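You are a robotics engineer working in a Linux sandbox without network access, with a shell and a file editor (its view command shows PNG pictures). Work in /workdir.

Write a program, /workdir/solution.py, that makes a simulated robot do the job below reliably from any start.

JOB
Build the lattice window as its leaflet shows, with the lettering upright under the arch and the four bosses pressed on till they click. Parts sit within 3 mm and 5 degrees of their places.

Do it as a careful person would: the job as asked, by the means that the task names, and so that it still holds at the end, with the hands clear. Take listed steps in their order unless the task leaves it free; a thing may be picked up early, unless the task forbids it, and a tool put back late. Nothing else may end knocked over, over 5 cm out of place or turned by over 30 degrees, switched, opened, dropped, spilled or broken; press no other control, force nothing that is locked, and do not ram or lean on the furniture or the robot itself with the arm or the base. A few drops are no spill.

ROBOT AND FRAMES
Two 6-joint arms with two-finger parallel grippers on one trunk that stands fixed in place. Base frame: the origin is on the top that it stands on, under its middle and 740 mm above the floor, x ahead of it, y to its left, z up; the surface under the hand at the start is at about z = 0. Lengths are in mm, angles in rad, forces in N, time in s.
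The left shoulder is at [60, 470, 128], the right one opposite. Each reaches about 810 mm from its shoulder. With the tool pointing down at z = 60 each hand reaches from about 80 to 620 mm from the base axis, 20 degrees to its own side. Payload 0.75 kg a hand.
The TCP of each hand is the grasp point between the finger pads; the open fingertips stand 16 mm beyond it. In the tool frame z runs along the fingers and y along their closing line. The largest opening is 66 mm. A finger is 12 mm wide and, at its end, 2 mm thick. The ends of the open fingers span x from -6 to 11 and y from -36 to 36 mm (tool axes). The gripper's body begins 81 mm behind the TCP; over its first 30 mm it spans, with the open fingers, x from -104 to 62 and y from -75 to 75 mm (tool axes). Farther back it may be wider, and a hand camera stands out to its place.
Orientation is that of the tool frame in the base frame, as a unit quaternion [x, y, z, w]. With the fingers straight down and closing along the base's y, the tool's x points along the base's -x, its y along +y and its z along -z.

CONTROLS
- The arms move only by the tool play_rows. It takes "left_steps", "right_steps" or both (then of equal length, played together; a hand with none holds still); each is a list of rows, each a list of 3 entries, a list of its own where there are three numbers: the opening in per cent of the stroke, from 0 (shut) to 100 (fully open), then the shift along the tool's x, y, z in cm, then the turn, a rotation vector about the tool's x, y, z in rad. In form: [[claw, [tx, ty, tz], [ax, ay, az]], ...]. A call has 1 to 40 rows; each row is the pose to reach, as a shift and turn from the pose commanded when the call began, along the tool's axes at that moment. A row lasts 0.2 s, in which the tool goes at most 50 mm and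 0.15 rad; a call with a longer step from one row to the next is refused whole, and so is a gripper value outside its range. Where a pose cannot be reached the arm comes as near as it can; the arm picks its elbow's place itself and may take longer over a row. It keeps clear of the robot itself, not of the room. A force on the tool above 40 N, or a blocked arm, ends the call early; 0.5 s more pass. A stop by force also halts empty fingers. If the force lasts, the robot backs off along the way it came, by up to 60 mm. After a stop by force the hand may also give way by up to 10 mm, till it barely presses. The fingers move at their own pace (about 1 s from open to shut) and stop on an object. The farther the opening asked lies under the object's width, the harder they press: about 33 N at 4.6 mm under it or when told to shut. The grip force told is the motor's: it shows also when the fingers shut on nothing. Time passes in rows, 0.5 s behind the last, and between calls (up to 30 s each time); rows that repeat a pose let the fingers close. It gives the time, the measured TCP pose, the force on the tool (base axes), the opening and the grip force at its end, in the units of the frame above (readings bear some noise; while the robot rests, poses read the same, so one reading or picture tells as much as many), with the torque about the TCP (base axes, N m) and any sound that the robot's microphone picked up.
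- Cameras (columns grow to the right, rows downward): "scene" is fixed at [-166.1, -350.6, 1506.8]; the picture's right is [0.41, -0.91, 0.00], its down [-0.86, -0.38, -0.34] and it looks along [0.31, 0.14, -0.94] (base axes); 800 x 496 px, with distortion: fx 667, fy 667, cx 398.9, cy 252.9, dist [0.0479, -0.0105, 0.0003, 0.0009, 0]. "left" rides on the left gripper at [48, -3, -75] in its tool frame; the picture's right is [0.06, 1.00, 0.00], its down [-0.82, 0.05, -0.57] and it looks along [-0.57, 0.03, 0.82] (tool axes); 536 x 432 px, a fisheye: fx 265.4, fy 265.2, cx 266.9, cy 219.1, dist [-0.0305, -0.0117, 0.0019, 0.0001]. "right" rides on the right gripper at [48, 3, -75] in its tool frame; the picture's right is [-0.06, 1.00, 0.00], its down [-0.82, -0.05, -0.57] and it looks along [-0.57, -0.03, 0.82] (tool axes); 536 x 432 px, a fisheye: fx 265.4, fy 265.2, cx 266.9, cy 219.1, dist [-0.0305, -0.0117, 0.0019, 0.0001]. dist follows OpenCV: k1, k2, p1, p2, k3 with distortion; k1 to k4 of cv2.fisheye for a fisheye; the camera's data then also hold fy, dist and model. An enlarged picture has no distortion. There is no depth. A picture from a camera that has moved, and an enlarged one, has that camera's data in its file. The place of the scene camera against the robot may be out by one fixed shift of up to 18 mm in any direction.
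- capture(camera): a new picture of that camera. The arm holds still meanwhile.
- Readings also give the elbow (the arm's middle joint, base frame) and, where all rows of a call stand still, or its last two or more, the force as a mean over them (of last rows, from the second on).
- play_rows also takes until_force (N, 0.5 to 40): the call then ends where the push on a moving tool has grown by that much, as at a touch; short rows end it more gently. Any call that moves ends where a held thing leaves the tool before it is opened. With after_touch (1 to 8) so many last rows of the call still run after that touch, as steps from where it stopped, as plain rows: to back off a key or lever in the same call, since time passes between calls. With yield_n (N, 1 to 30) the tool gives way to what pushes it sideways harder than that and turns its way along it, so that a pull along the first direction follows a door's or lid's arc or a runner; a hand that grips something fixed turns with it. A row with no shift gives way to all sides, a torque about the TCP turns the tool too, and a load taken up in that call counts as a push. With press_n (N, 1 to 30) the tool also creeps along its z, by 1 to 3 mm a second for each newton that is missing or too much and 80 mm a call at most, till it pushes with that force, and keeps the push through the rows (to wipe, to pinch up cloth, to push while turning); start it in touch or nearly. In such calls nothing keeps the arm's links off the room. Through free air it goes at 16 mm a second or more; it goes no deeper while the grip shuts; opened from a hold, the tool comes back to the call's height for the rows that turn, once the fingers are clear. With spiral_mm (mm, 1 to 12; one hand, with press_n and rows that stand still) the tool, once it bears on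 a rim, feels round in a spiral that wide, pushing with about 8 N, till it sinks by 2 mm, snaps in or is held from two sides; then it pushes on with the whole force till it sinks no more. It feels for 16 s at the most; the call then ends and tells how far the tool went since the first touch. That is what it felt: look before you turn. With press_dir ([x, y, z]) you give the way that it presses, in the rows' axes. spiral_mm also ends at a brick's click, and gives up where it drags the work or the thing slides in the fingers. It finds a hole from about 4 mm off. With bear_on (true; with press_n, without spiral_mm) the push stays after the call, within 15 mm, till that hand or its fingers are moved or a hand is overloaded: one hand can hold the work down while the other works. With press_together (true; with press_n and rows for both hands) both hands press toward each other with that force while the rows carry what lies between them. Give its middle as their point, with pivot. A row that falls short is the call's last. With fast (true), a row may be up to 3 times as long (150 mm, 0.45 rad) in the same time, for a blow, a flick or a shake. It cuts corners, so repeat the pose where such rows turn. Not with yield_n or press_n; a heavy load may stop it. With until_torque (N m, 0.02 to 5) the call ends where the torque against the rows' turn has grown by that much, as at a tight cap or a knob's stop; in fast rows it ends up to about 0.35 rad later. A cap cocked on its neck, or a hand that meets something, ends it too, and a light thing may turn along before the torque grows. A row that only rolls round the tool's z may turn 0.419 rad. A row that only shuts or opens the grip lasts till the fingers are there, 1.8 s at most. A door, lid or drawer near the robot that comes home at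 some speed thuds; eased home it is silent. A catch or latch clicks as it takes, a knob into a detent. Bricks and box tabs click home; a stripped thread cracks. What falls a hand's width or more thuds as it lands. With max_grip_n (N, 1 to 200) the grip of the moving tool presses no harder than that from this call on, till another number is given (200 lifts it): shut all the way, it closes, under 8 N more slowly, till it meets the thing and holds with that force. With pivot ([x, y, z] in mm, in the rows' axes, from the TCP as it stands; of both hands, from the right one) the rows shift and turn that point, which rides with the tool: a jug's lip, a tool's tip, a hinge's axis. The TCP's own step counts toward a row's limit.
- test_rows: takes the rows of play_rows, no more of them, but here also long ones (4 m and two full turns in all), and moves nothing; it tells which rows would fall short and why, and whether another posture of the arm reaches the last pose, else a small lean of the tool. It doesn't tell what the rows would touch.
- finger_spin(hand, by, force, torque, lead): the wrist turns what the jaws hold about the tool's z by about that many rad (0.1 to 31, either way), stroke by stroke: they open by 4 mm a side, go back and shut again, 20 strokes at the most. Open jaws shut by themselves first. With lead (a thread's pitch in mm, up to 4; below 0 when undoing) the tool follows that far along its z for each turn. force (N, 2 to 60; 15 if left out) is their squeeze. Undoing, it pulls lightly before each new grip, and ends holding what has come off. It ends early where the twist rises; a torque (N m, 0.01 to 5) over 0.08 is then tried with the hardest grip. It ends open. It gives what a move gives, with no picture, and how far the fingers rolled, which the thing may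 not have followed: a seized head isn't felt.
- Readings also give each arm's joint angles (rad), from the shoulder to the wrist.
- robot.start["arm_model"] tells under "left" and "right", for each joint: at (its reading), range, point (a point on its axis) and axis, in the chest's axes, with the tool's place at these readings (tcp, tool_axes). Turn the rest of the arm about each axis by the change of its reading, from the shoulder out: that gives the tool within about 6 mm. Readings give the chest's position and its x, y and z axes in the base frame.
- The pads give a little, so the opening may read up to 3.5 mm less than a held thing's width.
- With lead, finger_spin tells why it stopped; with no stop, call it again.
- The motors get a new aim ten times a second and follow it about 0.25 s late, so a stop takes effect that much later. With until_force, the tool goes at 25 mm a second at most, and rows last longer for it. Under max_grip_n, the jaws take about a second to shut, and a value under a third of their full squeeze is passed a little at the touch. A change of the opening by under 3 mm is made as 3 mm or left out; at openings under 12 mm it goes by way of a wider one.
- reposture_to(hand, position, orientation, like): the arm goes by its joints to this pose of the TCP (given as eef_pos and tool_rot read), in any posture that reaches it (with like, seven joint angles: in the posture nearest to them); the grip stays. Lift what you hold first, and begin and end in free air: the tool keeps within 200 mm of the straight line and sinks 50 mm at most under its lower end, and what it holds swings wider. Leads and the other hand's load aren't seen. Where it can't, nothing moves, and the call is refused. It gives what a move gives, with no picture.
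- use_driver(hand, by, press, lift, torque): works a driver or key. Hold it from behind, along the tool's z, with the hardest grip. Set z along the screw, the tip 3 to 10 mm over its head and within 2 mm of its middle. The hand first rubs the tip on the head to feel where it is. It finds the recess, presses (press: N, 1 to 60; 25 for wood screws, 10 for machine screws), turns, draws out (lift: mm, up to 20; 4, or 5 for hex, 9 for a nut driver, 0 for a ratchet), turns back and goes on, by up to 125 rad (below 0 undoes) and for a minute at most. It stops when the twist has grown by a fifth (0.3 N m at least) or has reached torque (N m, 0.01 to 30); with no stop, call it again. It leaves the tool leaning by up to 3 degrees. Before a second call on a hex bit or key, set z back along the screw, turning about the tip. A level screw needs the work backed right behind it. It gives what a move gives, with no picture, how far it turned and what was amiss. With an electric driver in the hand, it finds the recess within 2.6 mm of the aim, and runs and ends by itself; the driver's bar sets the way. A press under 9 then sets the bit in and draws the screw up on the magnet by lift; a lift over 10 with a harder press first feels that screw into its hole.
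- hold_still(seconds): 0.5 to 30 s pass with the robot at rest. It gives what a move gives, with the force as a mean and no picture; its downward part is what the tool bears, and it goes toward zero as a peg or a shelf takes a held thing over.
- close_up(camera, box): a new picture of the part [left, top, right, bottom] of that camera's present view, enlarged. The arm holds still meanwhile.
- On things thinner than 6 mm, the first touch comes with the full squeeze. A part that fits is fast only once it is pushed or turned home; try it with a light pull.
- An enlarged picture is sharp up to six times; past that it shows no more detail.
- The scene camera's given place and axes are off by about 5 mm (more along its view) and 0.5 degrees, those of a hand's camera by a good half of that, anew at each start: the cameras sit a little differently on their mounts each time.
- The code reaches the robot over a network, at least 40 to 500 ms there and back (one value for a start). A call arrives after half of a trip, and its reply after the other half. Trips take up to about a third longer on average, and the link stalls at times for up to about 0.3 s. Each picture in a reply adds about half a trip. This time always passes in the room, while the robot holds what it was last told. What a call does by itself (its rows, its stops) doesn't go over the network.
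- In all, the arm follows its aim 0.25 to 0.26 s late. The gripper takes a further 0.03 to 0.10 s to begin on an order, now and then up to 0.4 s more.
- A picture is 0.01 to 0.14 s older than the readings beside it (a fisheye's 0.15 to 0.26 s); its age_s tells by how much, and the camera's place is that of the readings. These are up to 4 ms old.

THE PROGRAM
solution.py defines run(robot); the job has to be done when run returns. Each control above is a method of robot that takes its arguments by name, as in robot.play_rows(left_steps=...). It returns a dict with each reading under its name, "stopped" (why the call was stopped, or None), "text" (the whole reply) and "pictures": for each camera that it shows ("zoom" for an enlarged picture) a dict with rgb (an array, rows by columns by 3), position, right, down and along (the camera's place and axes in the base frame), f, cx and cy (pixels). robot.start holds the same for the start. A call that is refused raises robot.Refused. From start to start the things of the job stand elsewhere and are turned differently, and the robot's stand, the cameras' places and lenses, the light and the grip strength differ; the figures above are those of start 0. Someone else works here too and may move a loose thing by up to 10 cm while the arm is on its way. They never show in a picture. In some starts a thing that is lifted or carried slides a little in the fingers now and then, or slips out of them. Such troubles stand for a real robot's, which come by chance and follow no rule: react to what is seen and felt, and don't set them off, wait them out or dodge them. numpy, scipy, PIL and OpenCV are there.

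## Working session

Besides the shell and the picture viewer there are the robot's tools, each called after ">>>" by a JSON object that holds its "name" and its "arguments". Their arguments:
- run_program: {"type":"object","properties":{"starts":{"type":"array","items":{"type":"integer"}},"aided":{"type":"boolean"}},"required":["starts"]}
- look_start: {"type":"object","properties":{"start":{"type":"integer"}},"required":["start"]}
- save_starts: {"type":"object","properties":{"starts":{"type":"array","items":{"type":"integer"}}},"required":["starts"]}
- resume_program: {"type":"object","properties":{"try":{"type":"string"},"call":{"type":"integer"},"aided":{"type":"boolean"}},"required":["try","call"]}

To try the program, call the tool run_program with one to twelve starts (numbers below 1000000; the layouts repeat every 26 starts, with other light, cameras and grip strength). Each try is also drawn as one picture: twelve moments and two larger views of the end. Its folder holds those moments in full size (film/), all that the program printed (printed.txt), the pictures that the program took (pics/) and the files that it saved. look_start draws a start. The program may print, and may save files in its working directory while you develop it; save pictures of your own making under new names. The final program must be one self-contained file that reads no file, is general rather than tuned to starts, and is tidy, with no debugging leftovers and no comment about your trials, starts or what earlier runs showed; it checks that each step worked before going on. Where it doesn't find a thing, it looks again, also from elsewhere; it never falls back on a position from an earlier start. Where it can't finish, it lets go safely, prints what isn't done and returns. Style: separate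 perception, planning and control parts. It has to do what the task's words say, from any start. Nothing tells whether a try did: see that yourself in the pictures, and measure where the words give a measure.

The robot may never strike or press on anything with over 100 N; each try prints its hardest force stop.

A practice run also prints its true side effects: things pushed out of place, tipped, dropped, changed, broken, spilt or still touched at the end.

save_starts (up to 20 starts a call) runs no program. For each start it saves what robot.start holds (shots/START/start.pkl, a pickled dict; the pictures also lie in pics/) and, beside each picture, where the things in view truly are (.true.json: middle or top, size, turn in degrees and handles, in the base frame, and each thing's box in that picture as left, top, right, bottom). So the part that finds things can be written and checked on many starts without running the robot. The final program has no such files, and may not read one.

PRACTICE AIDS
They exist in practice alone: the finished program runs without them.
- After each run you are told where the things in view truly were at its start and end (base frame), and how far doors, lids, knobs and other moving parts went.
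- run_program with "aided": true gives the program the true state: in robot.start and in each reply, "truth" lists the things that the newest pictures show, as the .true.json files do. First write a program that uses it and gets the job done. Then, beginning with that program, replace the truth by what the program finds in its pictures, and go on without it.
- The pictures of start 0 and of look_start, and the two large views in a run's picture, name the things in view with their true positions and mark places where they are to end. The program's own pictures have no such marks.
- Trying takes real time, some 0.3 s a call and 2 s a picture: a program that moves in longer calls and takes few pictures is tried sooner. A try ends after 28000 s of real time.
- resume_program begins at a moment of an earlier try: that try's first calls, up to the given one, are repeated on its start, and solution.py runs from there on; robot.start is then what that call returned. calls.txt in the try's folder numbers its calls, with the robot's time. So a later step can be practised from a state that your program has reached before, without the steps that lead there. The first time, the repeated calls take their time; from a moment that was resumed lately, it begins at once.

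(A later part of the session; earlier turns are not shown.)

```bash
cd /workdir && cat src/d_scene.py src/e_chain.py
```

```text
class Plan:
    """A level grid over a part of the table, on which pictures are laid out as seen from above."""

    CELL = 2.0

    def __init__(self, low, high, z):
        x, y = np.meshgrid(*[np.arange(a, b, self.CELL) for a, b in zip(low, high)], indexing="ij")
        self.points = np.stack([x, y, np.full_like(x, z)], -1)

    def view(self, picture):
        """The colour of each cell, and whether the picture shows it."""
        pixels = picture.pixels(self.points)
        return picture.sample(pixels, cv2.GaussianBlur(picture.rgb, (0, 0), 0.8)), picture.shows(pixels)

    def blobs(self, mask, least, most=np.inf):
        """The cells of each patch whose area lies between these bounds, the largest patch first."""
        labels = ndimage.label(mask)[0]
        areas = np.bincount(labels.ravel()) * self.CELL ** 2
        return [self.points[labels == k] for k in np.argsort(-areas) if k and least <= areas[k] <= most]


def hues(rgb):
    """How red and how yellow colours are, whatever the light's strength."""
    logs = np.log(np.add(rgb, 4))
    return logs[..., 0] - logs[..., 1], logs[..., 1] - logs[..., 2]


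def find_frame(picture, slack=1.0):
    """The frame's pose, found by its blue pane, with its y pointing away from the robot; or None."""
    plan = Plan((0, -600), (700, 600), (PANE_TOP + FRAME_TOP) / 2)
    rgb, shown = plan.view(picture)
    spread = slack * np.array([8, 8, 8, 0.02, 0.02, 0.04])
    for warmth in (-0.1, 0.05, -0.3, 0.2):
        for blob in plan.blobs(ndimage.binary_opening(shown & (sum(hues(rgb)) < warmth), iterations=3), 8e3, 4e4):
            corners = cv2.boxPoints(cv2.minAreaRect(blob[:, :2].astype(np.float32)))
            x, y = max(np.diff(corners[:3], axis=0), key=norm)
            guess = flat(*corners.mean(0), 0, np.arctan2(y, x) % np.pi - np.pi)
            fit = fit_pose([picture], FRAME, guess, spread, (), (30, 15, 8, 4))
            note('find_frame', warmth, fit.score, fit.pose[:3, 3])  #D
            if fit.score > 0.42:
                return level(fit.pose)
    return None


class Mosaic:
    """The table from above, pieced together from pictures: how much redder, yellower and lighter than bare wood."""

    def __init__(self, pictures, known):
        eyes = np.array([picture.pose[:3, 3] for picture in pictures])
        self.pictures, self.known = pictures, known
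        self.plan = Plan(eyes.min(0)[:2] - 350, eyes.max(0)[:2] + 350, HEIGHT - 2)
        screens = [(Shape(shape.hull + (-2, 2), DARK), T) for shape, T in known]
        sums, total = np.zeros(self.plan.points.shape), np.zeros(self.plan.points.shape[:2])
        for picture, eye in zip(pictures, eyes):
            rgb, shown = self.plan.view(picture)
            steepness = unit(eye - self.plan.points)[..., 2]
            shown &= steepness > 0.55
            shown[shown] = cast(eye, self.plan.points[shown], screens)[0] > 1
            tones = np.dstack([*hues(rgb), np.log(rgb.sum(-1) + 10)])
            wood = shown & (abs(tones[..., :2] - hues(TABLE)) < 0.17).all(-1)
            if wood.sum() > 2000:
                tones -= np.median(tones[wood], axis=0)
                # What is grey is mostly the robot or the leaflet, and may hide what another picture shows.
                weight = shown * steepness ** 6 * np.where(tones[..., :2].sum(-1) < -0.25, 0.02, 1)
                sums += weight[..., None] * tones
                total += weight
        self.seen = total > 0
        self.red, self.yellow, self.light = np.moveaxis(sums / np.maximum(total, 1e-9)[..., None], -1, 0)

    def table_outline(self, near, earlier):
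        """The outline of the stretch of wood round this point, together with what was seen of it earlier."""
        wood = ndimage.binary_opening(self.seen & (abs(self.red) < 0.08) & (abs(self.yellow) < 0.1), iterations=3)
        cells = max(self.plan.blobs(wood, 2e4) or [self.plan.points[self.seen]],
                    key=lambda blob: (norm(blob - near) < 300).sum())
        return Outline(np.vstack([cells, earlier.corners]) if earlier else cells)

    def leaflet(self, outline):
        """The leaflet as a body that leans back from the foot of the largest pale patch on the table; or None."""
        pale = ndimage.binary_closing((self.red + self.yellow < -0.25) & (self.light > -0.1), iterations=4)
        for blob in self.plan.blobs(pale & (outline.depth(self.plan.points) > 20), 8e3):
            foot, length = longest_run(blob[np.unique(blob[:, 1], return_index=True)[1]], 10, gap=200)
            if length > 200:
                steps = [(0.45 * z - 10, 190, -length / 2 - 5, length / 2 + 5, z, z + 25) for z in range(0, 275, 25)]
                return Shape(steps, PAPER), flat(*foot[:2, 3], 0, yaw_of(foot) - np.pi / 2)
        return None

    def parts(self, outline, wanted):
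        """The parts that lie on the table. Colour tells where to look, the edges tell which part it is."""
        red = ndimage.binary_fill_holes(ndimage.binary_closing(self.red > 0.35, iterations=2))
        brass, pine = ndimage.gaussian_filter(self.yellow, 2) > 0.23, ndimage.gaussian_filter(self.yellow, 1) > 0.06
        on_table, found = outline.depth(self.plan.points) > 0, []
        for mask, width, least, kinds in ((red, 26, 1300, ("jamb", "sill", "lintel")), (brass, 24, 150, ("boss",)),
                                          (pine, 16, 800, ("long bar", "flowered bar"))):
            kinds = [kind for kind in kinds if kind in wanted]
            for blob in self.plan.blobs(ndimage.binary_opening(mask & on_table, iterations=2), least):
                for _ in range(4 if kinds else 0):
                    for part in found:
                        blob = blob[~beside(blob, part.pose, part.shape.low - 8, part.shape.high + 8)]
                    if len(blob) * Plan.CELL ** 2 < least:
                        break
                    run, length = longest_run(blob, width)
                    best = max((self.examine(kind, T) for kind in kinds for T in placings(kind, run, length)), key=score_of)
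                    best = max(best, *(self.examine(best.kind, best.pose @ flat(x, 0)) for x in (-12, 12)), key=score_of)
                    note('  blob', best.kind, best.score, best.pose[:2, 3], length)  #D
                    if best.score > Part.LEAST_SCORE and not any(map(best.is_at, found)):
                        found.append(best)
                    else:
                        blob = blob[~beside(blob, run, (-length / 2, -width), (length / 2, width))]
        return found

    def examine(self, kind, guess):
        """Fits a part to the two pictures that show its place best."""
        points = apply(guess, underside_points(SHAPES[kind]))

        def quality(picture):
            rays = picture.pose[:3, 3] - points
            return (picture.shows(picture.pixels(points)) * unit(rays)[:, 2] ** 2 / np.maximum(norm(rays), 250)).sum()

        fits = []
        for picture in sorted(self.pictures, key=quality)[-2:]:
            reach = round(10 * picture.focal[0] / norm(picture.pose[:3, 3] - guess[:3, 3]))
            fits.append(fit_pose([picture], SHAPES[kind], guess, [4, 3, 1, 0.004, 0.004, 0.02], self.known,
                                 (max(reach, 10), 7, 4)))
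        weights = [fit.count + 1e-6 for fit in fits]
        return Part(kind, level(fits[-1].pose), np.average([fit.score for fit in fits], weights=weights))


def score_of(finding):
    return finding.score


class Outline:
    """The smallest rectangle round points on the table."""

    def __init__(self, points):
        middle, size, degrees = cv2.minAreaRect(points[:, :2].astype(np.float32))
        self.pose, self.half = flat(*middle, 0, np.radians(degrees)), np.array(size) / 2
        self.corners = apply(self.pose, [(x, y, 0) for x, y in rectangle(*self.half)])

    def depth(self, points):
        return (self.half - abs(apply(inv(self.pose), points)[..., :2])).min(-1)


def beside(points, T, low, high):
    """Which points lie, seen from above, within these bounds in the axes of T."""
    local = apply(inv(T), points)[:, :2]
    return ((local >= low[:2]) & (local <= high[:2])).all(1)


def longest_run(points, width, gap=25):
    """The straight strip of this width that holds the most points: its pose and its length."""
    best, most = None, 0
    for yaw in np.radians(np.arange(180)):
        local = points @ rot(yaw * UP)
        across = np.sort(local[:, 1])
        counts = np.searchsorted(across, across + width) - np.arange(len(across))
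        inside = local[abs(local[:, 1] - across[counts.argmax()] - width / 2) <= width / 2 + 1e-6]
        merit = len(inside) * (1 - inside[:, 1].var() / width ** 2)
        if merit > most:
            best, most = (yaw, inside[np.argsort(inside[:, 0])]), merit
    yaw, inside = best
    run = max(np.split(inside, np.flatnonzero(np.diff(inside[:, 0]) > gap) + 1), key=len)
    return flat(0, 0, 0, yaw) @ flat(run[[0, -1], 0].mean(), run[:, 1].mean()), run[-1, 0] - run[0, 0]


def placings(kind, run, length):
    """The poses in which a part may lie on a strip: in its middle if it is as long, else at either end."""
    spare = length / 2 - SHAPES[kind].high[0]
    shifts = (0,) if abs(spare) < 4 else (0, spare - 1, 1 - spare)
    return [run @ flat(x, 0, 0, turn) for x in shifts for turn in ((0, np.pi) if kind == "lintel" else (0,))]


def lettering_sense(picture, sill):
    """Above zero if the lettering on a sill with this pose reads along its x, below zero if against it."""
    def strip(ink):
        x, y, width, height = cv2.boundingRect((ink > 0.45 * ink.max()).astype(np.uint8))
        ink = cv2.resize(ink[y:y + height + 1, x:x + width + 1], (200, 24), interpolation=cv2.INTER_AREA)
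        return cv2.GaussianBlur(np.pad(ink, ((3, 3), (10, 10))), (0, 0), 1.5)

    def likeness(ink):
        return np.mean([cv2.matchTemplate(ink[:, x - 7:x + 32], model[1:-1, x:x + 25], cv2.TM_CCOEFF_NORMED).max()
                        for x in range(10, 190, 12)])

    page = cv2.putText(np.zeros((120, 700), np.uint8), LETTERING, (20, 80), cv2.FONT_HERSHEY_TRIPLEX, 2, 255, 3)
    model = strip(page.astype(np.float32))
    x, y = np.meshgrid(np.arange(2 - LABEL[0], LABEL[0] - 2, 0.2), np.arange(LABEL[1] - 2, 2 - LABEL[1], -0.2))
    grey = picture.sample(picture.pixels(apply(sill, np.dstack([x, y, np.full_like(x, HEIGHT)]))), picture.rgb[..., 1])
    seen = strip(1 - grey / (1 + ndimage.grey_closing(grey, 25)))
    return likeness(seen) - likeness(seen[::-1, ::-1].copy())


class Part:
    """A loose part, and the share of its edges that showed when it was found."""

    LEAST_SCORE = 0.45

    def __init__(self, kind, T, score=1.0):
        self.kind, self.shape, self.pose, self.score = kind, SHAPES[kind], T, score

    def is_at(self, other):
        return norm((self.pose - other.pose)[:2, 3]) < 11


class Bench:
    """What is known of the things on the table."""

    TRUNK, TRUNK_FOOT = Shape([(-30, 30, -30, 30, 0, 1000)], DARK), Shape([(-48, 48, -48, 48, 0, 40)], DARK)
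    ARM_BASE = Shape([(-55, 55, -55, 55, 0, 160)], DARK)
    ARM_FOOT = Shape([(-100, 100, -50, 50, 0, 15), (-50, 50, -100, 100, 0, 15), (-75, 75, -75, 75, 0, 15)], DARK)
    BRACKETS = Shape([(x - 16, x + 16, y - 16, y + 16, 0, 8) for x, y in rectangle(114, 95)], PINE)

    def __init__(self, shoulders):
        self.shoulders = shoulders
        self.trunk_offset = -np.mean(shoulders, axis=0)
        self.frame = self.outline = self.leaflet = None
        self.assembly = Assembly(FRAME)
        self.loose = []
        self.empty = {kind: list(range(len(seats))) for kind, seats in SEATS.items()}

    def robot_bodies(self, trunk, arm):
        middle = np.mean(self.shoulders, axis=0) + self.trunk_offset
        return [(trunk, flat(*middle[:2]))] + [(arm, flat(x, y)) for x, y, _ in self.shoulders]

    def tall(self):
        """What stands in the way of a hand that travels over the parts."""
        return self.robot_bodies(self.TRUNK, self.ARM_BASE) + ([self.leaflet] if self.leaflet else [])

    def work(self):
        return self.assembly.bodies(self.frame)

    def fixtures(self):
        feet = self.robot_bodies(self.TRUNK_FOOT, self.ARM_FOOT)
        return self.tall() + feet + self.work() + [(self.BRACKETS, self.frame)]

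    def bodies(self, but=None):
        return self.fixtures() + [(part.shape, part.pose) for part in self.loose if part is not but]

    def stock(self, kind):
        return [part for part in self.loose if part.kind == kind]

    def lacking(self):
        """The kinds of which fewer parts are known than there are seats to fill."""
        return [kind for kind, seats in self.empty.items() if len(self.stock(kind)) < len(seats)]

    def take_stock(self, pictures):
        if self.leaflet is None:
            mosaic = Mosaic(pictures, self.fixtures())
            self.outline = mosaic.table_outline(self.frame[:3, 3], self.outline)
            self.leaflet = mosaic.leaflet(self.outline)
        found = Mosaic(pictures, self.fixtures()).parts(self.outline, [kind for kind in SEATS if self.empty[kind]])
        self.loose = found + [old for old in self.loose if not any(map(old.is_at, found))]


# ======================================================================================
# Planning
# ======================================================================================


class Chain:
    """An arm's kinematics, with the errors of its readings as they are learnt from its camera."""

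    JOINTS = [0, 1, 3, 4, 5, 6]
    # How large the errors may be: shift and tilt of the base, zeros of the joints, shift and turn of the camera.
    PRIOR = np.r_[15, 15, 5, 0.01, 0.01, [0.04] * 5, 0.06, [3] * 3, [0.005] * 3]
    UNEXPLAINED = np.diag([0.3] * 3 + [0.0015] * 3) ** 2

    def __init__(self, start, side):
        model = start["arm_model"][side]
        chest = np.round(start["chest position"])
        self.limits = np.array(model["range"])[self.JOINTS]
        self.axes = unit(np.array(model["axis"], float)[self.JOINTS])
        self.points = np.array(model["point"])[self.JOINTS] + chest
        self.hand = pose(chest + model["tcp"], Rotation.from_matrix(np.transpose(model["tool_axes"])).as_matrix())
        self.axes, self.points, self.hand = self.links(-np.array(model["at"])[self.JOINTS])
        self.shoulder, self.ahead = self.points[1], np.cross(self.axes[1], UP)
        self.bones = [complex(v @ self.ahead, v[2]) for v in np.diff(self.points[[1, 2, 4]], axis=0)]
        self.limits[2, 0] = np.angle(self.bones[1] / self.bones[0])
        self.wrist = apply(inv(self.hand), self.points[4])
        self.mount = inv(read_pose(start, side)) @ Picture(start["pictures"][side]).pose
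        self.errors, self.covariance = np.zeros(len(self.PRIOR)), np.diag(self.PRIOR ** 2)
        self.base = np.eye(4)
        self.sightings = []

    def links(self, joints):
        """The joints' axes, a point on each, and the hand's pose."""
        T, axes, points = np.eye(4), [], []
        for axis, point, angle in zip(self.axes, self.points, joints):
            axes.append(T[:3, :3] @ axis)
            points.append(apply(T, point))
            turn = rot(axis * angle)
            T = T @ pose(point - turn @ point, turn)
        return np.array(axes), np.array(points), T @ self.hand

    def forward(self, joints):
        return self.links(joints)[2]

    def inverse(self, T):
        """The joint angles at which the hand reads T; the elbow is straight where the arm is too short."""
        upper, fore = self.bones
        x, y, z = apply(T, self.wrist) - self.shoulder
        goal = complex(np.hypot(x, y), z)
        cosine = (abs(goal) ** 2 - abs(upper) ** 2 - abs(fore) ** 2) / (2 * abs(upper * fore))
        waist = np.angle(complex(x, y) / complex(*self.ahead[:2])) * self.axes[0, 2]
        elbow = np.arccos(np.clip(cosine, -1, 1)) + np.angle(fore / upper)
        shoulder = np.angle((upper + fore * np.exp(-1j * elbow)) / goal)
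        carried = rot(self.axes[0] * waist) @ rot(self.axes[1] * (shoulder + elbow))
        basis = np.array([self.axes[3], self.axes[4], np.cross(self.axes[3], self.axes[4])])
        N = basis @ carried.T @ T[:3, :3] @ self.hand[:3, :3].T @ basis.T
        return np.array([waist, shoulder, elbow, np.arctan2(N[1, 0], -N[2, 0]), np.arccos(np.clip(N[0, 0], -1, 1)),
                         np.arctan2(N[0, 1], N[0, 2]) * np.sign(self.axes[3] @ self.axes[5])])

    def tool(self, joints):
        """Where the tool truly is at these readings."""
        return self.base @ self.forward(joints + self.errors[5:11])

    def camera(self, joints):
        return self.tool(joints) @ motion(self.errors[11:]) @ self.mount

    def joints_for(self, tool, spare=0.0):
        """The readings at which the tool truly has this pose, or None if a joint has not that much to spare."""
        joints = self.inverse(inv(self.base) @ tool) - self.errors[5:11]
        room = np.minimum(joints - self.limits[:, 0], self.limits[:, 1] - joints)
        return joints if (room > np.array([1, 1, 2.5, 1, 1, 1]) * (spare + 0.05)).all() else None

    def sensitivity(self, joints, T):
        """How each error moves a body that the camera sees at T, in that body's axes."""
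        axes, points, hand = self.links(joints + self.errors[5:11])
        T = inv(self.base) @ T
        still = np.zeros((3, 3))
        turns = np.vstack([still, np.eye(3)[:2], axes, still, hand[:3, :3].T])
        pivots = np.vstack([still, still[:2], points, still, [hand[:3, 3]] * 3])
        shifts = np.cross(turns, T[:3, 3] - pivots)
        shifts[:3], shifts[11:14] = np.eye(3), hand[:3, :3].T
        return np.hstack([shifts @ T[:3, :3], turns @ T[:3, :3]]).T

    def doubt(self, joints, T):
        """The covariance of where a body that stands at T will be seen."""
        J = self.sensitivity(joints, T)
        return J @ self.covariance @ J.T + self.UNEXPLAINED

    def learn(self, picture, fit, truth, unknown=(0,) * 6):
        """Takes in that a body seen as in fit stands at truth, give or take unknown."""
        scatter = np.linalg.inv(fit.information + 1e-6 * np.eye(6)) + self.UNEXPLAINED + np.diag(unknown) ** 2
        self.sightings.append((picture.joints, inv(picture.pose) @ fit.pose, truth, np.linalg.inv(scatter)))
        for leniency in (1e6, 100, 25):
            normal, pull = np.diag(self.PRIOR ** -2), -self.errors / self.PRIOR ** 2
            for joints, seen, place, weight in self.sightings:
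                T = self.camera(joints) @ seen
                miss, J = twist_of(inv(T) @ place), self.sensitivity(joints, T)
                weighted = J.T @ weight / (1 + miss @ weight @ miss / leniency)
                normal, pull = normal + weighted @ J, pull + weighted @ miss
            self.covariance = np.linalg.inv(normal)
            self.errors = self.errors + self.covariance @ pull
            self.base = motion(np.r_[self.errors[:5], 0])
        camera = self.camera(picture.joints)
        fit.pose, picture.pose = camera @ inv(picture.pose) @ fit.pose, camera
```

```bash
cd /workdir && cat src/f_plan.py src/g_arm.py
```

```text
def sweep(chain, start, goal, step):
    """Tool poses that ease from start to goal, swinging round the arm's base without tipping the hand."""
    ends = [chain.inverse(T) for T in (start, goal)]
    swing = (ends[1] - ends[0])[[0, 5]] @ (chain.axes[0, 2], -chain.axes[5] @ chain.hand[:3, 2])
    turn = swing + wrap(heading_of(goal) - heading_of(start) - swing)
    tip = rotvec(start[:3, :3].T @ rot(-turn * UP) @ goal[:3, :3])
    a, b = (np.array([np.hypot(x, y), np.arctan2(y, x), z])
            for x, y, z in (start[:3, 3] - chain.shoulder, goal[:3, 3] - chain.shoulder))
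    length = max(norm((b - a) * (1, max(a[0], b[0]), 1)), 300 * np.hypot(turn, norm(tip)))
    count = int(np.ceil(length / step)) + (3 if length > 3 * step else 1)
    speeds = np.minimum(np.minimum(np.arange(count) + 2, count - np.arange(count)), 4)
    tools = []
    for share in np.cumsum(speeds) / speeds.sum():
        radius, bearing, z = a + share * (b - a)
        tools.append(pose(chain.shoulder + (radius * np.cos(bearing), radius * np.sin(bearing), z),
                          rot(share * turn * UP) @ start[:3, :3] @ rot(share * tip)))
    return tools


def finger_points(opening):
    return np.array([(x, side * (opening / 2 + y), TIP[2] - rise) for side in (-1, 1) for rise in (0, 12, 24, 38, 56)
                     for x in (-3 - 0.22 * rise, 9 + 0.25 * rise) for y in (0, 2 + 0.24 * rise)])


BODY_POINTS = np.array([(x, side * y, z) for side in (-1, 1) for z in (-78, -125)
                        for x, y in ((62, 20), (40, 50), (25, 75), (-25, 75), (-60, 40), (-104, 25))]
                       + [(x, y, -240) for x, y in rectangle(35, 35)], float)


def underside_points(shape):
    (x0, y0, _), (x1, y1, _) = shape.low, shape.high
    return np.array([(x, y, 2) for x in np.linspace(x0, x1, 2 + int((x1 - x0) / 12)) for y in (y0, y1)])


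class Obstacles:
    """The hulls of bodies, to measure how far points keep off them."""

    def __init__(self, bodies):
        inverse = np.array([inv(T) for shape, T in bodies for _ in shape.hull])
        boxes = np.vstack([shape.hull for shape, _ in bodies])
        self.axes = inverse[:, :3, :3].reshape(-1, 3).T
        self.offset, self.half = inverse[:, :3, 3] - boxes.mean(2), np.ptp(boxes, axis=2) / 2

    def clearance(self, points, dimensions=3):
        """The least distance, below zero inside a hull; in two dimensions, as seen from above."""
        beyond = (abs((points @ self.axes).reshape(len(points), -1, 3) + self.offset) - self.half)[..., :dimensions]
        deepest = beyond.max(2).min()
        return deepest if deepest < 0 else norm(np.maximum(beyond, 0)).min()


def plan_route(chain, start, goal, height, points, obstacles):
    """Waypoints for the tool, at this height or above, on which the points that ride with it keep clear."""
    up, over = (shifted(T, max(0.0, height - T[2, 3]) * UP) for T in (start, goal))
    routes = [[up, over]]
    for radius, share in itertools.product((330, 400, 270), (0.5, 0.0, 1.0)):
        between = up[:3, 3] + share * (over[:3, 3] - up[:3, 3])
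        spot = chain.shoulder * (1, 1, 0) + radius * unit((between - chain.shoulder) * (1, 1, 0)) + between * UP
        routes.append([up, pose(spot, up[:3, :3]), pose(spot, over[:3, :3]), over])
    enough = min(25, *(obstacles.clearance(apply(T, points)) - 2 for T in (up, over)))
    best, widest = None, -np.inf
    for route in routes:
        tools = [T for a, b in zip(route, route[1:]) for T in sweep(chain, a, b, 30)]
        if any(chain.joints_for(T) is None for T in tools):
            continue
        room = min(obstacles.clearance(apply(T, points)) for T in tools)
        if room > widest:
            best, widest = route + [goal], room
        if room >= enough:
            break
    return best


@dataclass
class Grip:
    """A way to hold a part: the tool's pose in the part's axes, and the width between the pads."""
    tool: np.ndarray
    width: float
    cost: float


@dataclass
class Move:
    """One arm takes a part to a goal: to a seat in the frame or, with no seat, to a spot on the table."""
    cost: float
    side: str = None
    part: Part = None
    grip: Grip = None
    goal: np.ndarray = None
    seat: int = None


def grips_of(kind):
    """Each hold is a place along the part, the middle and the width across it there, and its cost."""
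    holds = {"long bar": [(0, 0, 12, 0), (38, 0, 12, 0.8)],
             "flowered bar": [(19, 0, 12, 0), (55, 0, 12, 3)],
             "jamb": [(0, 0, 26, 0), (25, 0, 26, 1), (50, 0, 26, 4)],
             "sill": [(0, 0, 26, 0), (25, 0, 26, 1), (50, 0, 26, 4)],
             "lintel": [(0, 12, 50, 0), (63, 0, 26, 5)],
             "boss": [(0, 0, 22, 0)]}[kind]
    headings = np.arange(16) * np.pi / 8 if kind == "boss" else (0, np.pi)
    above = 3.2 if kind == "boss" else 4.5
    return [Grip(hand_pose((x, y, above + 4 * lean), heading, lean), width, cost + 15 * lean ** 2)
            for along, y, width, cost in holds for x in sorted({-along, along})
            for heading in headings for lean in (0, 0.15, 0.28, 0.4)]


def turns_of(kind):
    """The turns about its upright axis after which a part looks the same."""
    count = {"boss": 16, "sill": 1, "lintel": 1}.get(kind, 2)
    return [flat(0, 0, 0, 2 * np.pi * k / count) for k in range(count)]


class Planner:
    """Chooses which arm takes which part where, and by which grip."""

    HANDOVER_COST = 5.0

    def __init__(self, bench, chains):
        self.bench, self.chains = bench, chains
        self.failures = []

    def avoid(self, side, tool):
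        """Notes that work at this pose went wrong, so that other grips come first."""
        self.failures.append((side, inv(tool)))

    def strain(self, side, tool):
        """How awkward it is for an arm to work at this pose."""
        chain = self.chains[side]
        radius = norm((tool[:3, 3] - chain.shoulder)[:2])
        low = chain.joints_for(tool, 0.1) if radius < 750 else None
        if low is None or chain.joints_for(shifted(tool, 75 * UP), 0.03) is None:
            return np.inf
        bend = low[2] - chain.limits[2, 0]
        failures = sum(hand == side and norm(twist_of(T @ tool) * (1, 1, 1, 80, 80, 80)) < 15
                       for hand, T in self.failures)
        return 12 * max(0, 0.9 - bend) ** 2 + (max(0, 240 - radius) / 40) ** 3 + 0.03 * low[5] ** 2 + 3 * failures

    def costs(self, side, grips, T, obstacles):
        """For each grip, how awkward and how cramped it is with the part at T."""
        costs = np.array([self.strain(side, T @ grip.tool) for grip in grips])
        for k in np.flatnonzero(np.isfinite(costs)):
            tool = T @ grips[k].tool
            fingers = obstacles.clearance(apply(tool, finger_points(grips[k].width + 8)))
            body = obstacles.clearance(apply(tool, BODY_POINTS))
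            costs[k] += max(0, 3 - fingers) ** 2 + 0.02 * max(0, 10 - fingers) + (max(0, 25 - body) / 10) ** 2
        return costs

    def carry(self, side, part, start, goals, grips=None):
        """The cheapest move of one arm with the part from start to one of the goals."""
        grips, obstacles = grips or grips_of(part.kind), Obstacles(self.bench.bodies(but=part))
        taking = self.costs(side, grips, start, obstacles) + [grip.cost for grip in grips]
        usable = [k for k in np.argsort(taking)[:24] if np.isfinite(taking[k])]
        moves = [Move(np.inf)]
        for goal in goals:
            putting = self.costs(side, [grips[k] for k in usable], goal, obstacles)
            moves += [Move(taking[k] + cost, side, part, grips[k], goal) for k, cost in zip(usable, putting)]
        return min(moves, key=cost_of)

    def to_seat(self, part, start, seat, sides=SIDES):
        goals = [self.bench.frame @ SEATS[part.kind][seat] @ turn for turn in turns_of(part.kind)]
        return replace(min((self.carry(side, part, start, goals) for side in sides), key=cost_of), seat=seat)

    def free_spots(self, part, middle):
        """Poses on the table round middle where the part has room and leaves room for the window, the best first."""
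        window = [(SHAPES[kind], self.bench.frame @ SEATS[kind][0]) for kind in ("sill", "lintel")]
        obstacles = Obstacles(self.bench.bodies(but=part) + (window if part.kind == "boss" else []))
        points, spots = underside_points(part.shape), []
        yaws = [0] if part.kind == "boss" else np.pi / 2 + np.array([0, -0.3, 0.3, -0.7, 0.7, np.pi / 2])
        for x, y, yaw in itertools.product(range(-80, 261, 10), range(-120, 121, 20), yaws):
            for half in range(2 if len(turns_of(part.kind)) == 1 else 1):
                T = flat(middle[0] + x, middle[1] + y, 0, yaw + half * np.pi)
                room = min(obstacles.clearance(apply(T, points), 2), self.bench.outline.depth(apply(T, points)).min())
                if room > 7:
                    spots.append(((max(0, 25 - room) / 10) ** 2, abs(y) / 40 + max(x / 500, -1 - x / 20), T))
        spots.sort(key=lambda spot: spot[0] + spot[1])
        return [(cost, T) for cost, _, T in spots]

    def handover(self, part, seat):
        """The move that lays the part where the other arm can take it on to its seat."""
        best = Move(np.inf)
        for k, (cost, spot) in enumerate(self.free_spots(part, np.mean(self.bench.shoulders, 0) + (90, 0, 0))[:120]):
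            if k >= 12 and best.cost < self.HANDOVER_COST + k / 5:
                break
            for giver, taker in (SIDES, SIDES[::-1]):
                first = self.carry(giver, part, part.pose, [spot @ turn for turn in turns_of(part.kind)])
                if first.cost < best.cost:
                    total = self.HANDOVER_COST + cost + first.cost + self.to_seat(part, spot, seat, [taker]).cost
                    best = min(best, replace(first, cost=total), key=cost_of)
        return best

    def aside(self, part, sides=SIDES, grips=None):
        """The move that lays the part on a free spot within easy reach."""
        moves = [Move(np.inf)]
        for side in sides:
            for cost, spot in self.free_spots(part, self.chains[side].shoulder * (1, 0.6, 0) + (200, 0, 0))[:20]:
                move = self.carry(side, part, part.pose, [spot @ turn for turn in turns_of(part.kind)], grips)
                moves.append(replace(move, cost=move.cost + cost))
        return min(moves, key=cost_of)

    def buried_by(self, move):
        """The loose parts that the fingers would no longer get at once this part overhangs the frame."""
        before, after = Obstacles(self.bench.work()), Obstacles([(move.part.shape, move.goal)])
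        outlines = [(part, apply(part.pose, underside_points(part.shape))) for part in self.bench.loose]
        return [part for part, points in outlines if part is not move.part
                and after.clearance(points, 2) < min(10, before.clearance(points, 2) - 3)]

    def next_move(self, kind):
        """Shares the parts of this kind out among the empty seats, and gives the easiest of those moves."""
        parts, seats = self.bench.stock(kind), self.bench.empty[kind]
        moves = [[self.to_seat(part, part.pose, seat) for seat in seats] for part in parts]
        table = np.minimum([[move.cost for move in row] for row in moves], 2 * self.HANDOVER_COST)
        for i, j in sorted(zip(*linear_sum_assignment(table)), key=table.__getitem__):
            move = moves[i][j]
            if move.cost > self.HANDOVER_COST:
                move = min(move, self.handover(parts[i], seats[j]), key=cost_of)
            if np.isfinite(move.cost):
                first = (self.aside(part) for part in self.buried_by(move) if move.seat is not None)
                return next((aside for aside in first if np.isfinite(aside.cost)), move)
        return None


def cost_of(move):
    return move.cost


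# ======================================================================================
# Control
# ======================================================================================

OPEN = 66.0


class Mishap(Exception):
    """A step did not go as planned."""


@dataclass
class Load:
    """A part between the fingers: its pose in the tool's axes, and the opening at which they hold it."""
    part: Part
    pose: np.ndarray
    width: float

    @property
    def points(self):
        return apply(self.pose, underside_points(self.part.shape))

    def tool_for(self, goal, above):
        """The tool's pose at which the part hangs so far above goal."""
        return shifted(goal, above * UP) @ inv(self.pose)


class Arm:
    """Moves a tool to true poses, making up for the sag and the friction of the joints."""

    # By how much the command has to lead each joint while its angle falls, and while it rises.
    LEAD = np.array([[-4, -28, -9, -4, -4, -5], [4, 5, 8, 4, 4, 5]]) / 1000
    # How far each joint has to run for its friction to be the same each time.
    RUN_UP = np.array([9, 18, 18, 14, 16, 18]) / 1000

    def __init__(self, robot, side):
        self.robot, self.side, self.chain = robot, side, Chain(robot.start, side)
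        self.lead, self.opening, self.load, self.heard = self.LEAD.copy(), OPEN, None, ""
        self.read(robot.start)
        self.restart()

    def read(self, reply):
        self.joints = self.chain.inverse(read_pose(reply, self.side))
        self.width = reply[self.side + "_gripper_width"]

    def restart(self):
        """Takes the measured pose for the commanded one, as the robot does after a stop."""
        self.aim, self.sense, self.command = self.joints, np.zeros(6), self.chain.forward(self.joints)

    @property
    def tool(self):
        return self.chain.tool(self.joints)

    @property
    def target(self):
        return self.chain.tool(self.aim)

    def holds(self):
        return self.load is not None and self.width > 0.4 * self.load.width

    def height_over(self, goal):
        """How far the held part is above goal."""
        return (self.tool @ self.load.pose - goal)[2, 3]

    def clicked(self):
        return "snap" in self.heard or "click" in self.heard

    def look(self, box=None):
        if box is None:
            picture = Picture(self.robot.capture(camera=self.side)["pictures"][self.side])
        else:
            picture = Picture(self.robot.close_up(camera=self.side, box=box)["pictures"]["zoom"])
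        picture.joints, picture.pose = self.joints, self.chain.camera(self.joints)
        picture.mask_fingers(self.tool, self.width)
        return picture

    def rows(self, commands):
        twists = [twist_of(inv(self.command) @ T) for T in commands]
        claw = float(np.clip(100 * self.opening / OPEN, 0, 100))
        return {self.side + "_steps": [[claw, (t[:3] / 10).tolist(), t[3:].tolist()] for t in twists]}

    def send(self, commands):
        try:
            reply = self.robot.play_rows(**self.rows(commands))
        except self.robot.Refused as refusal:
            raise Mishap(f"a move of the {self.side} arm was refused: {refusal}") from None
        self.read(reply)
        self.command = commands[-1]
        self.heard += str(reply.get("heard", ""))
        if reply["stopped"]:
            self.restart()
            raise Mishap(f"the {self.side} arm was stopped: {reply['stopped']}")
        if self.load and not self.holds():
            raise Mishap(f"the {self.load.part.kind} slipped out of the fingers")

    def play(self, commands):
        """Sends rows in calls that turn by less than half a turn. Close to the robot's body it tests them first."""
        while commands:
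            turns = [norm(twist_of(inv(self.command) @ T)[3:]) for T in commands[:40]]
            count = next((k for k, turn in enumerate(turns) if turn > 2.9), len(turns))
            call, commands = commands[:count], commands[count:]
            places = np.array([T[:2, 3] for T in call])
            if min(norm(places).min(), norm(places - self.chain.shoulder[:2]).min()) < 200:
                if "fall short" in self.robot.test_rows(**self.rows(call))["text"]:
                    raise Mishap(f"the {self.side} arm would meet the robot's body")
            self.send(call)

    def joints_for(self, tool):
        joints = self.chain.joints_for(tool, -0.04)
        if joints is None:
            raise Mishap(f"the {self.side} arm does not reach")
        return joints

    def present_lead(self):
        return self.lead.mean(0) + self.sense * (self.lead[1] - self.lead[0]) / 2

    def follow(self, tools, free=True):
        """Plays one row for each pose. In free air, what the joints miss at the end improves their lead."""
        path = [self.joints_for(tool) for tool in tools]
        commands, travel = [self.command], np.zeros(6)
        for joints in path:
            self.sense = np.clip(self.sense + (joints - self.aim) / 0.002, -1, 1)
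            travel += abs(joints - self.aim)
            self.aim = joints
            last = commands[-1]
            step = twist_of(inv(last) @ self.chain.forward(joints + self.present_lead()))
            count = 1 + int(max(norm(step[:3]) / 48, norm(step[3:]) / 0.145))
            commands += [last @ motion(step * (k + 1) / count) for k in range(count)]
        try:
            self.play(commands[1:])
        except Mishap:
            self.aim = self.joints
            raise
        if free and abs(self.aim - self.joints).max() > 0.07:
            self.aim, self.command = self.joints, self.chain.forward(self.joints + self.present_lead())
            raise Mishap(f"the {self.side} arm fell short")
        for k in np.flatnonzero(free & (abs(self.sense) > 0.8) & (travel > 0.008)):
            self.improve_lead(k, 0.65 * (self.aim - self.joints)[k])

    def improve_lead(self, joint, miss):
        way = int(self.sense[joint] > 0)
        self.lead[way, joint] += miss
        usual = self.LEAD[1, joint] - self.LEAD[0, joint]
        band = np.clip(self.lead[1, joint] - self.lead[0, joint], 0.3 * usual, 1.6 * usual)
        self.lead[1 - way, joint] = self.lead[way, joint] + (-band if way else band)

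    def move(self, *goals, step=35.0, free=True):
        stations = [self.target, *goals]
        self.follow([T for a, b in zip(stations, stations[1:]) for T in sweep(self.chain, a, b, step)], free)

    def rise(self, by, step=10.0):
        self.move(shifted(self.target, by * UP), step=step)

    def lower(self, by, step):
        """Goes straight down, where the hand or its load may meet something."""
        self.move(shifted(self.target, -by * UP), step=step, free=False)

    def lower_to(self, z, step):
        """Gives how far the tool stayed above this height."""
        self.lower(self.tool[2, 3] - z, step)
        for _ in range(2):
            if self.tool[2, 3] - z > 1.5:
                self.lower(min(self.tool[2, 3] - z, 3), step)
        return self.tool[2, 3] - z

    def approach(self, goal, points, tolerance):
        """Comes down on goal, each time the same way, till the points that ride with the tool stand over their places."""
        above, there, below = (self.joints_for(shifted(goal, z * UP)) for z in (12, 0, -8))
        way = np.where(below > there, 1, -1)
        way[1] = 1
        run_up = -way * np.maximum(abs(above - there), self.RUN_UP)
        tools = [self.chain.tool(there + share * run_up) for share in (1, 1, 0.65, 0.35, 0.12, 0, 0)]
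        for attempt in range(8):
            self.follow(sweep(self.chain, self.target, tools[0], 20) + tools[1:])
            miss = apply(self.tool, points) - apply(goal, points)
            note('   appr', miss[:, :2].mean(0), norm(miss[:, :2]).max(), miss[:, 2].min(), miss[:, 2].max(), (self.joints - self.aim) * 1e3)  #D
            if norm(miss[:, :2]).max() < tolerance * (1 + attempt / 5) and abs(miss[:, 2].mean()) < 2:
                break

    def set_opening(self, opening):
        self.opening = opening
        self.send([self.command] * 2)

    def release(self):
        """Stops bearing down, opens the fingers a little and draws them up."""
        self.load = None
        self.lower(min(0.0, (self.target - self.tool)[2, 3]), 10)
        self.set_opening(max(self.opening, self.width + 10))
        self.rise(25, 6)
```

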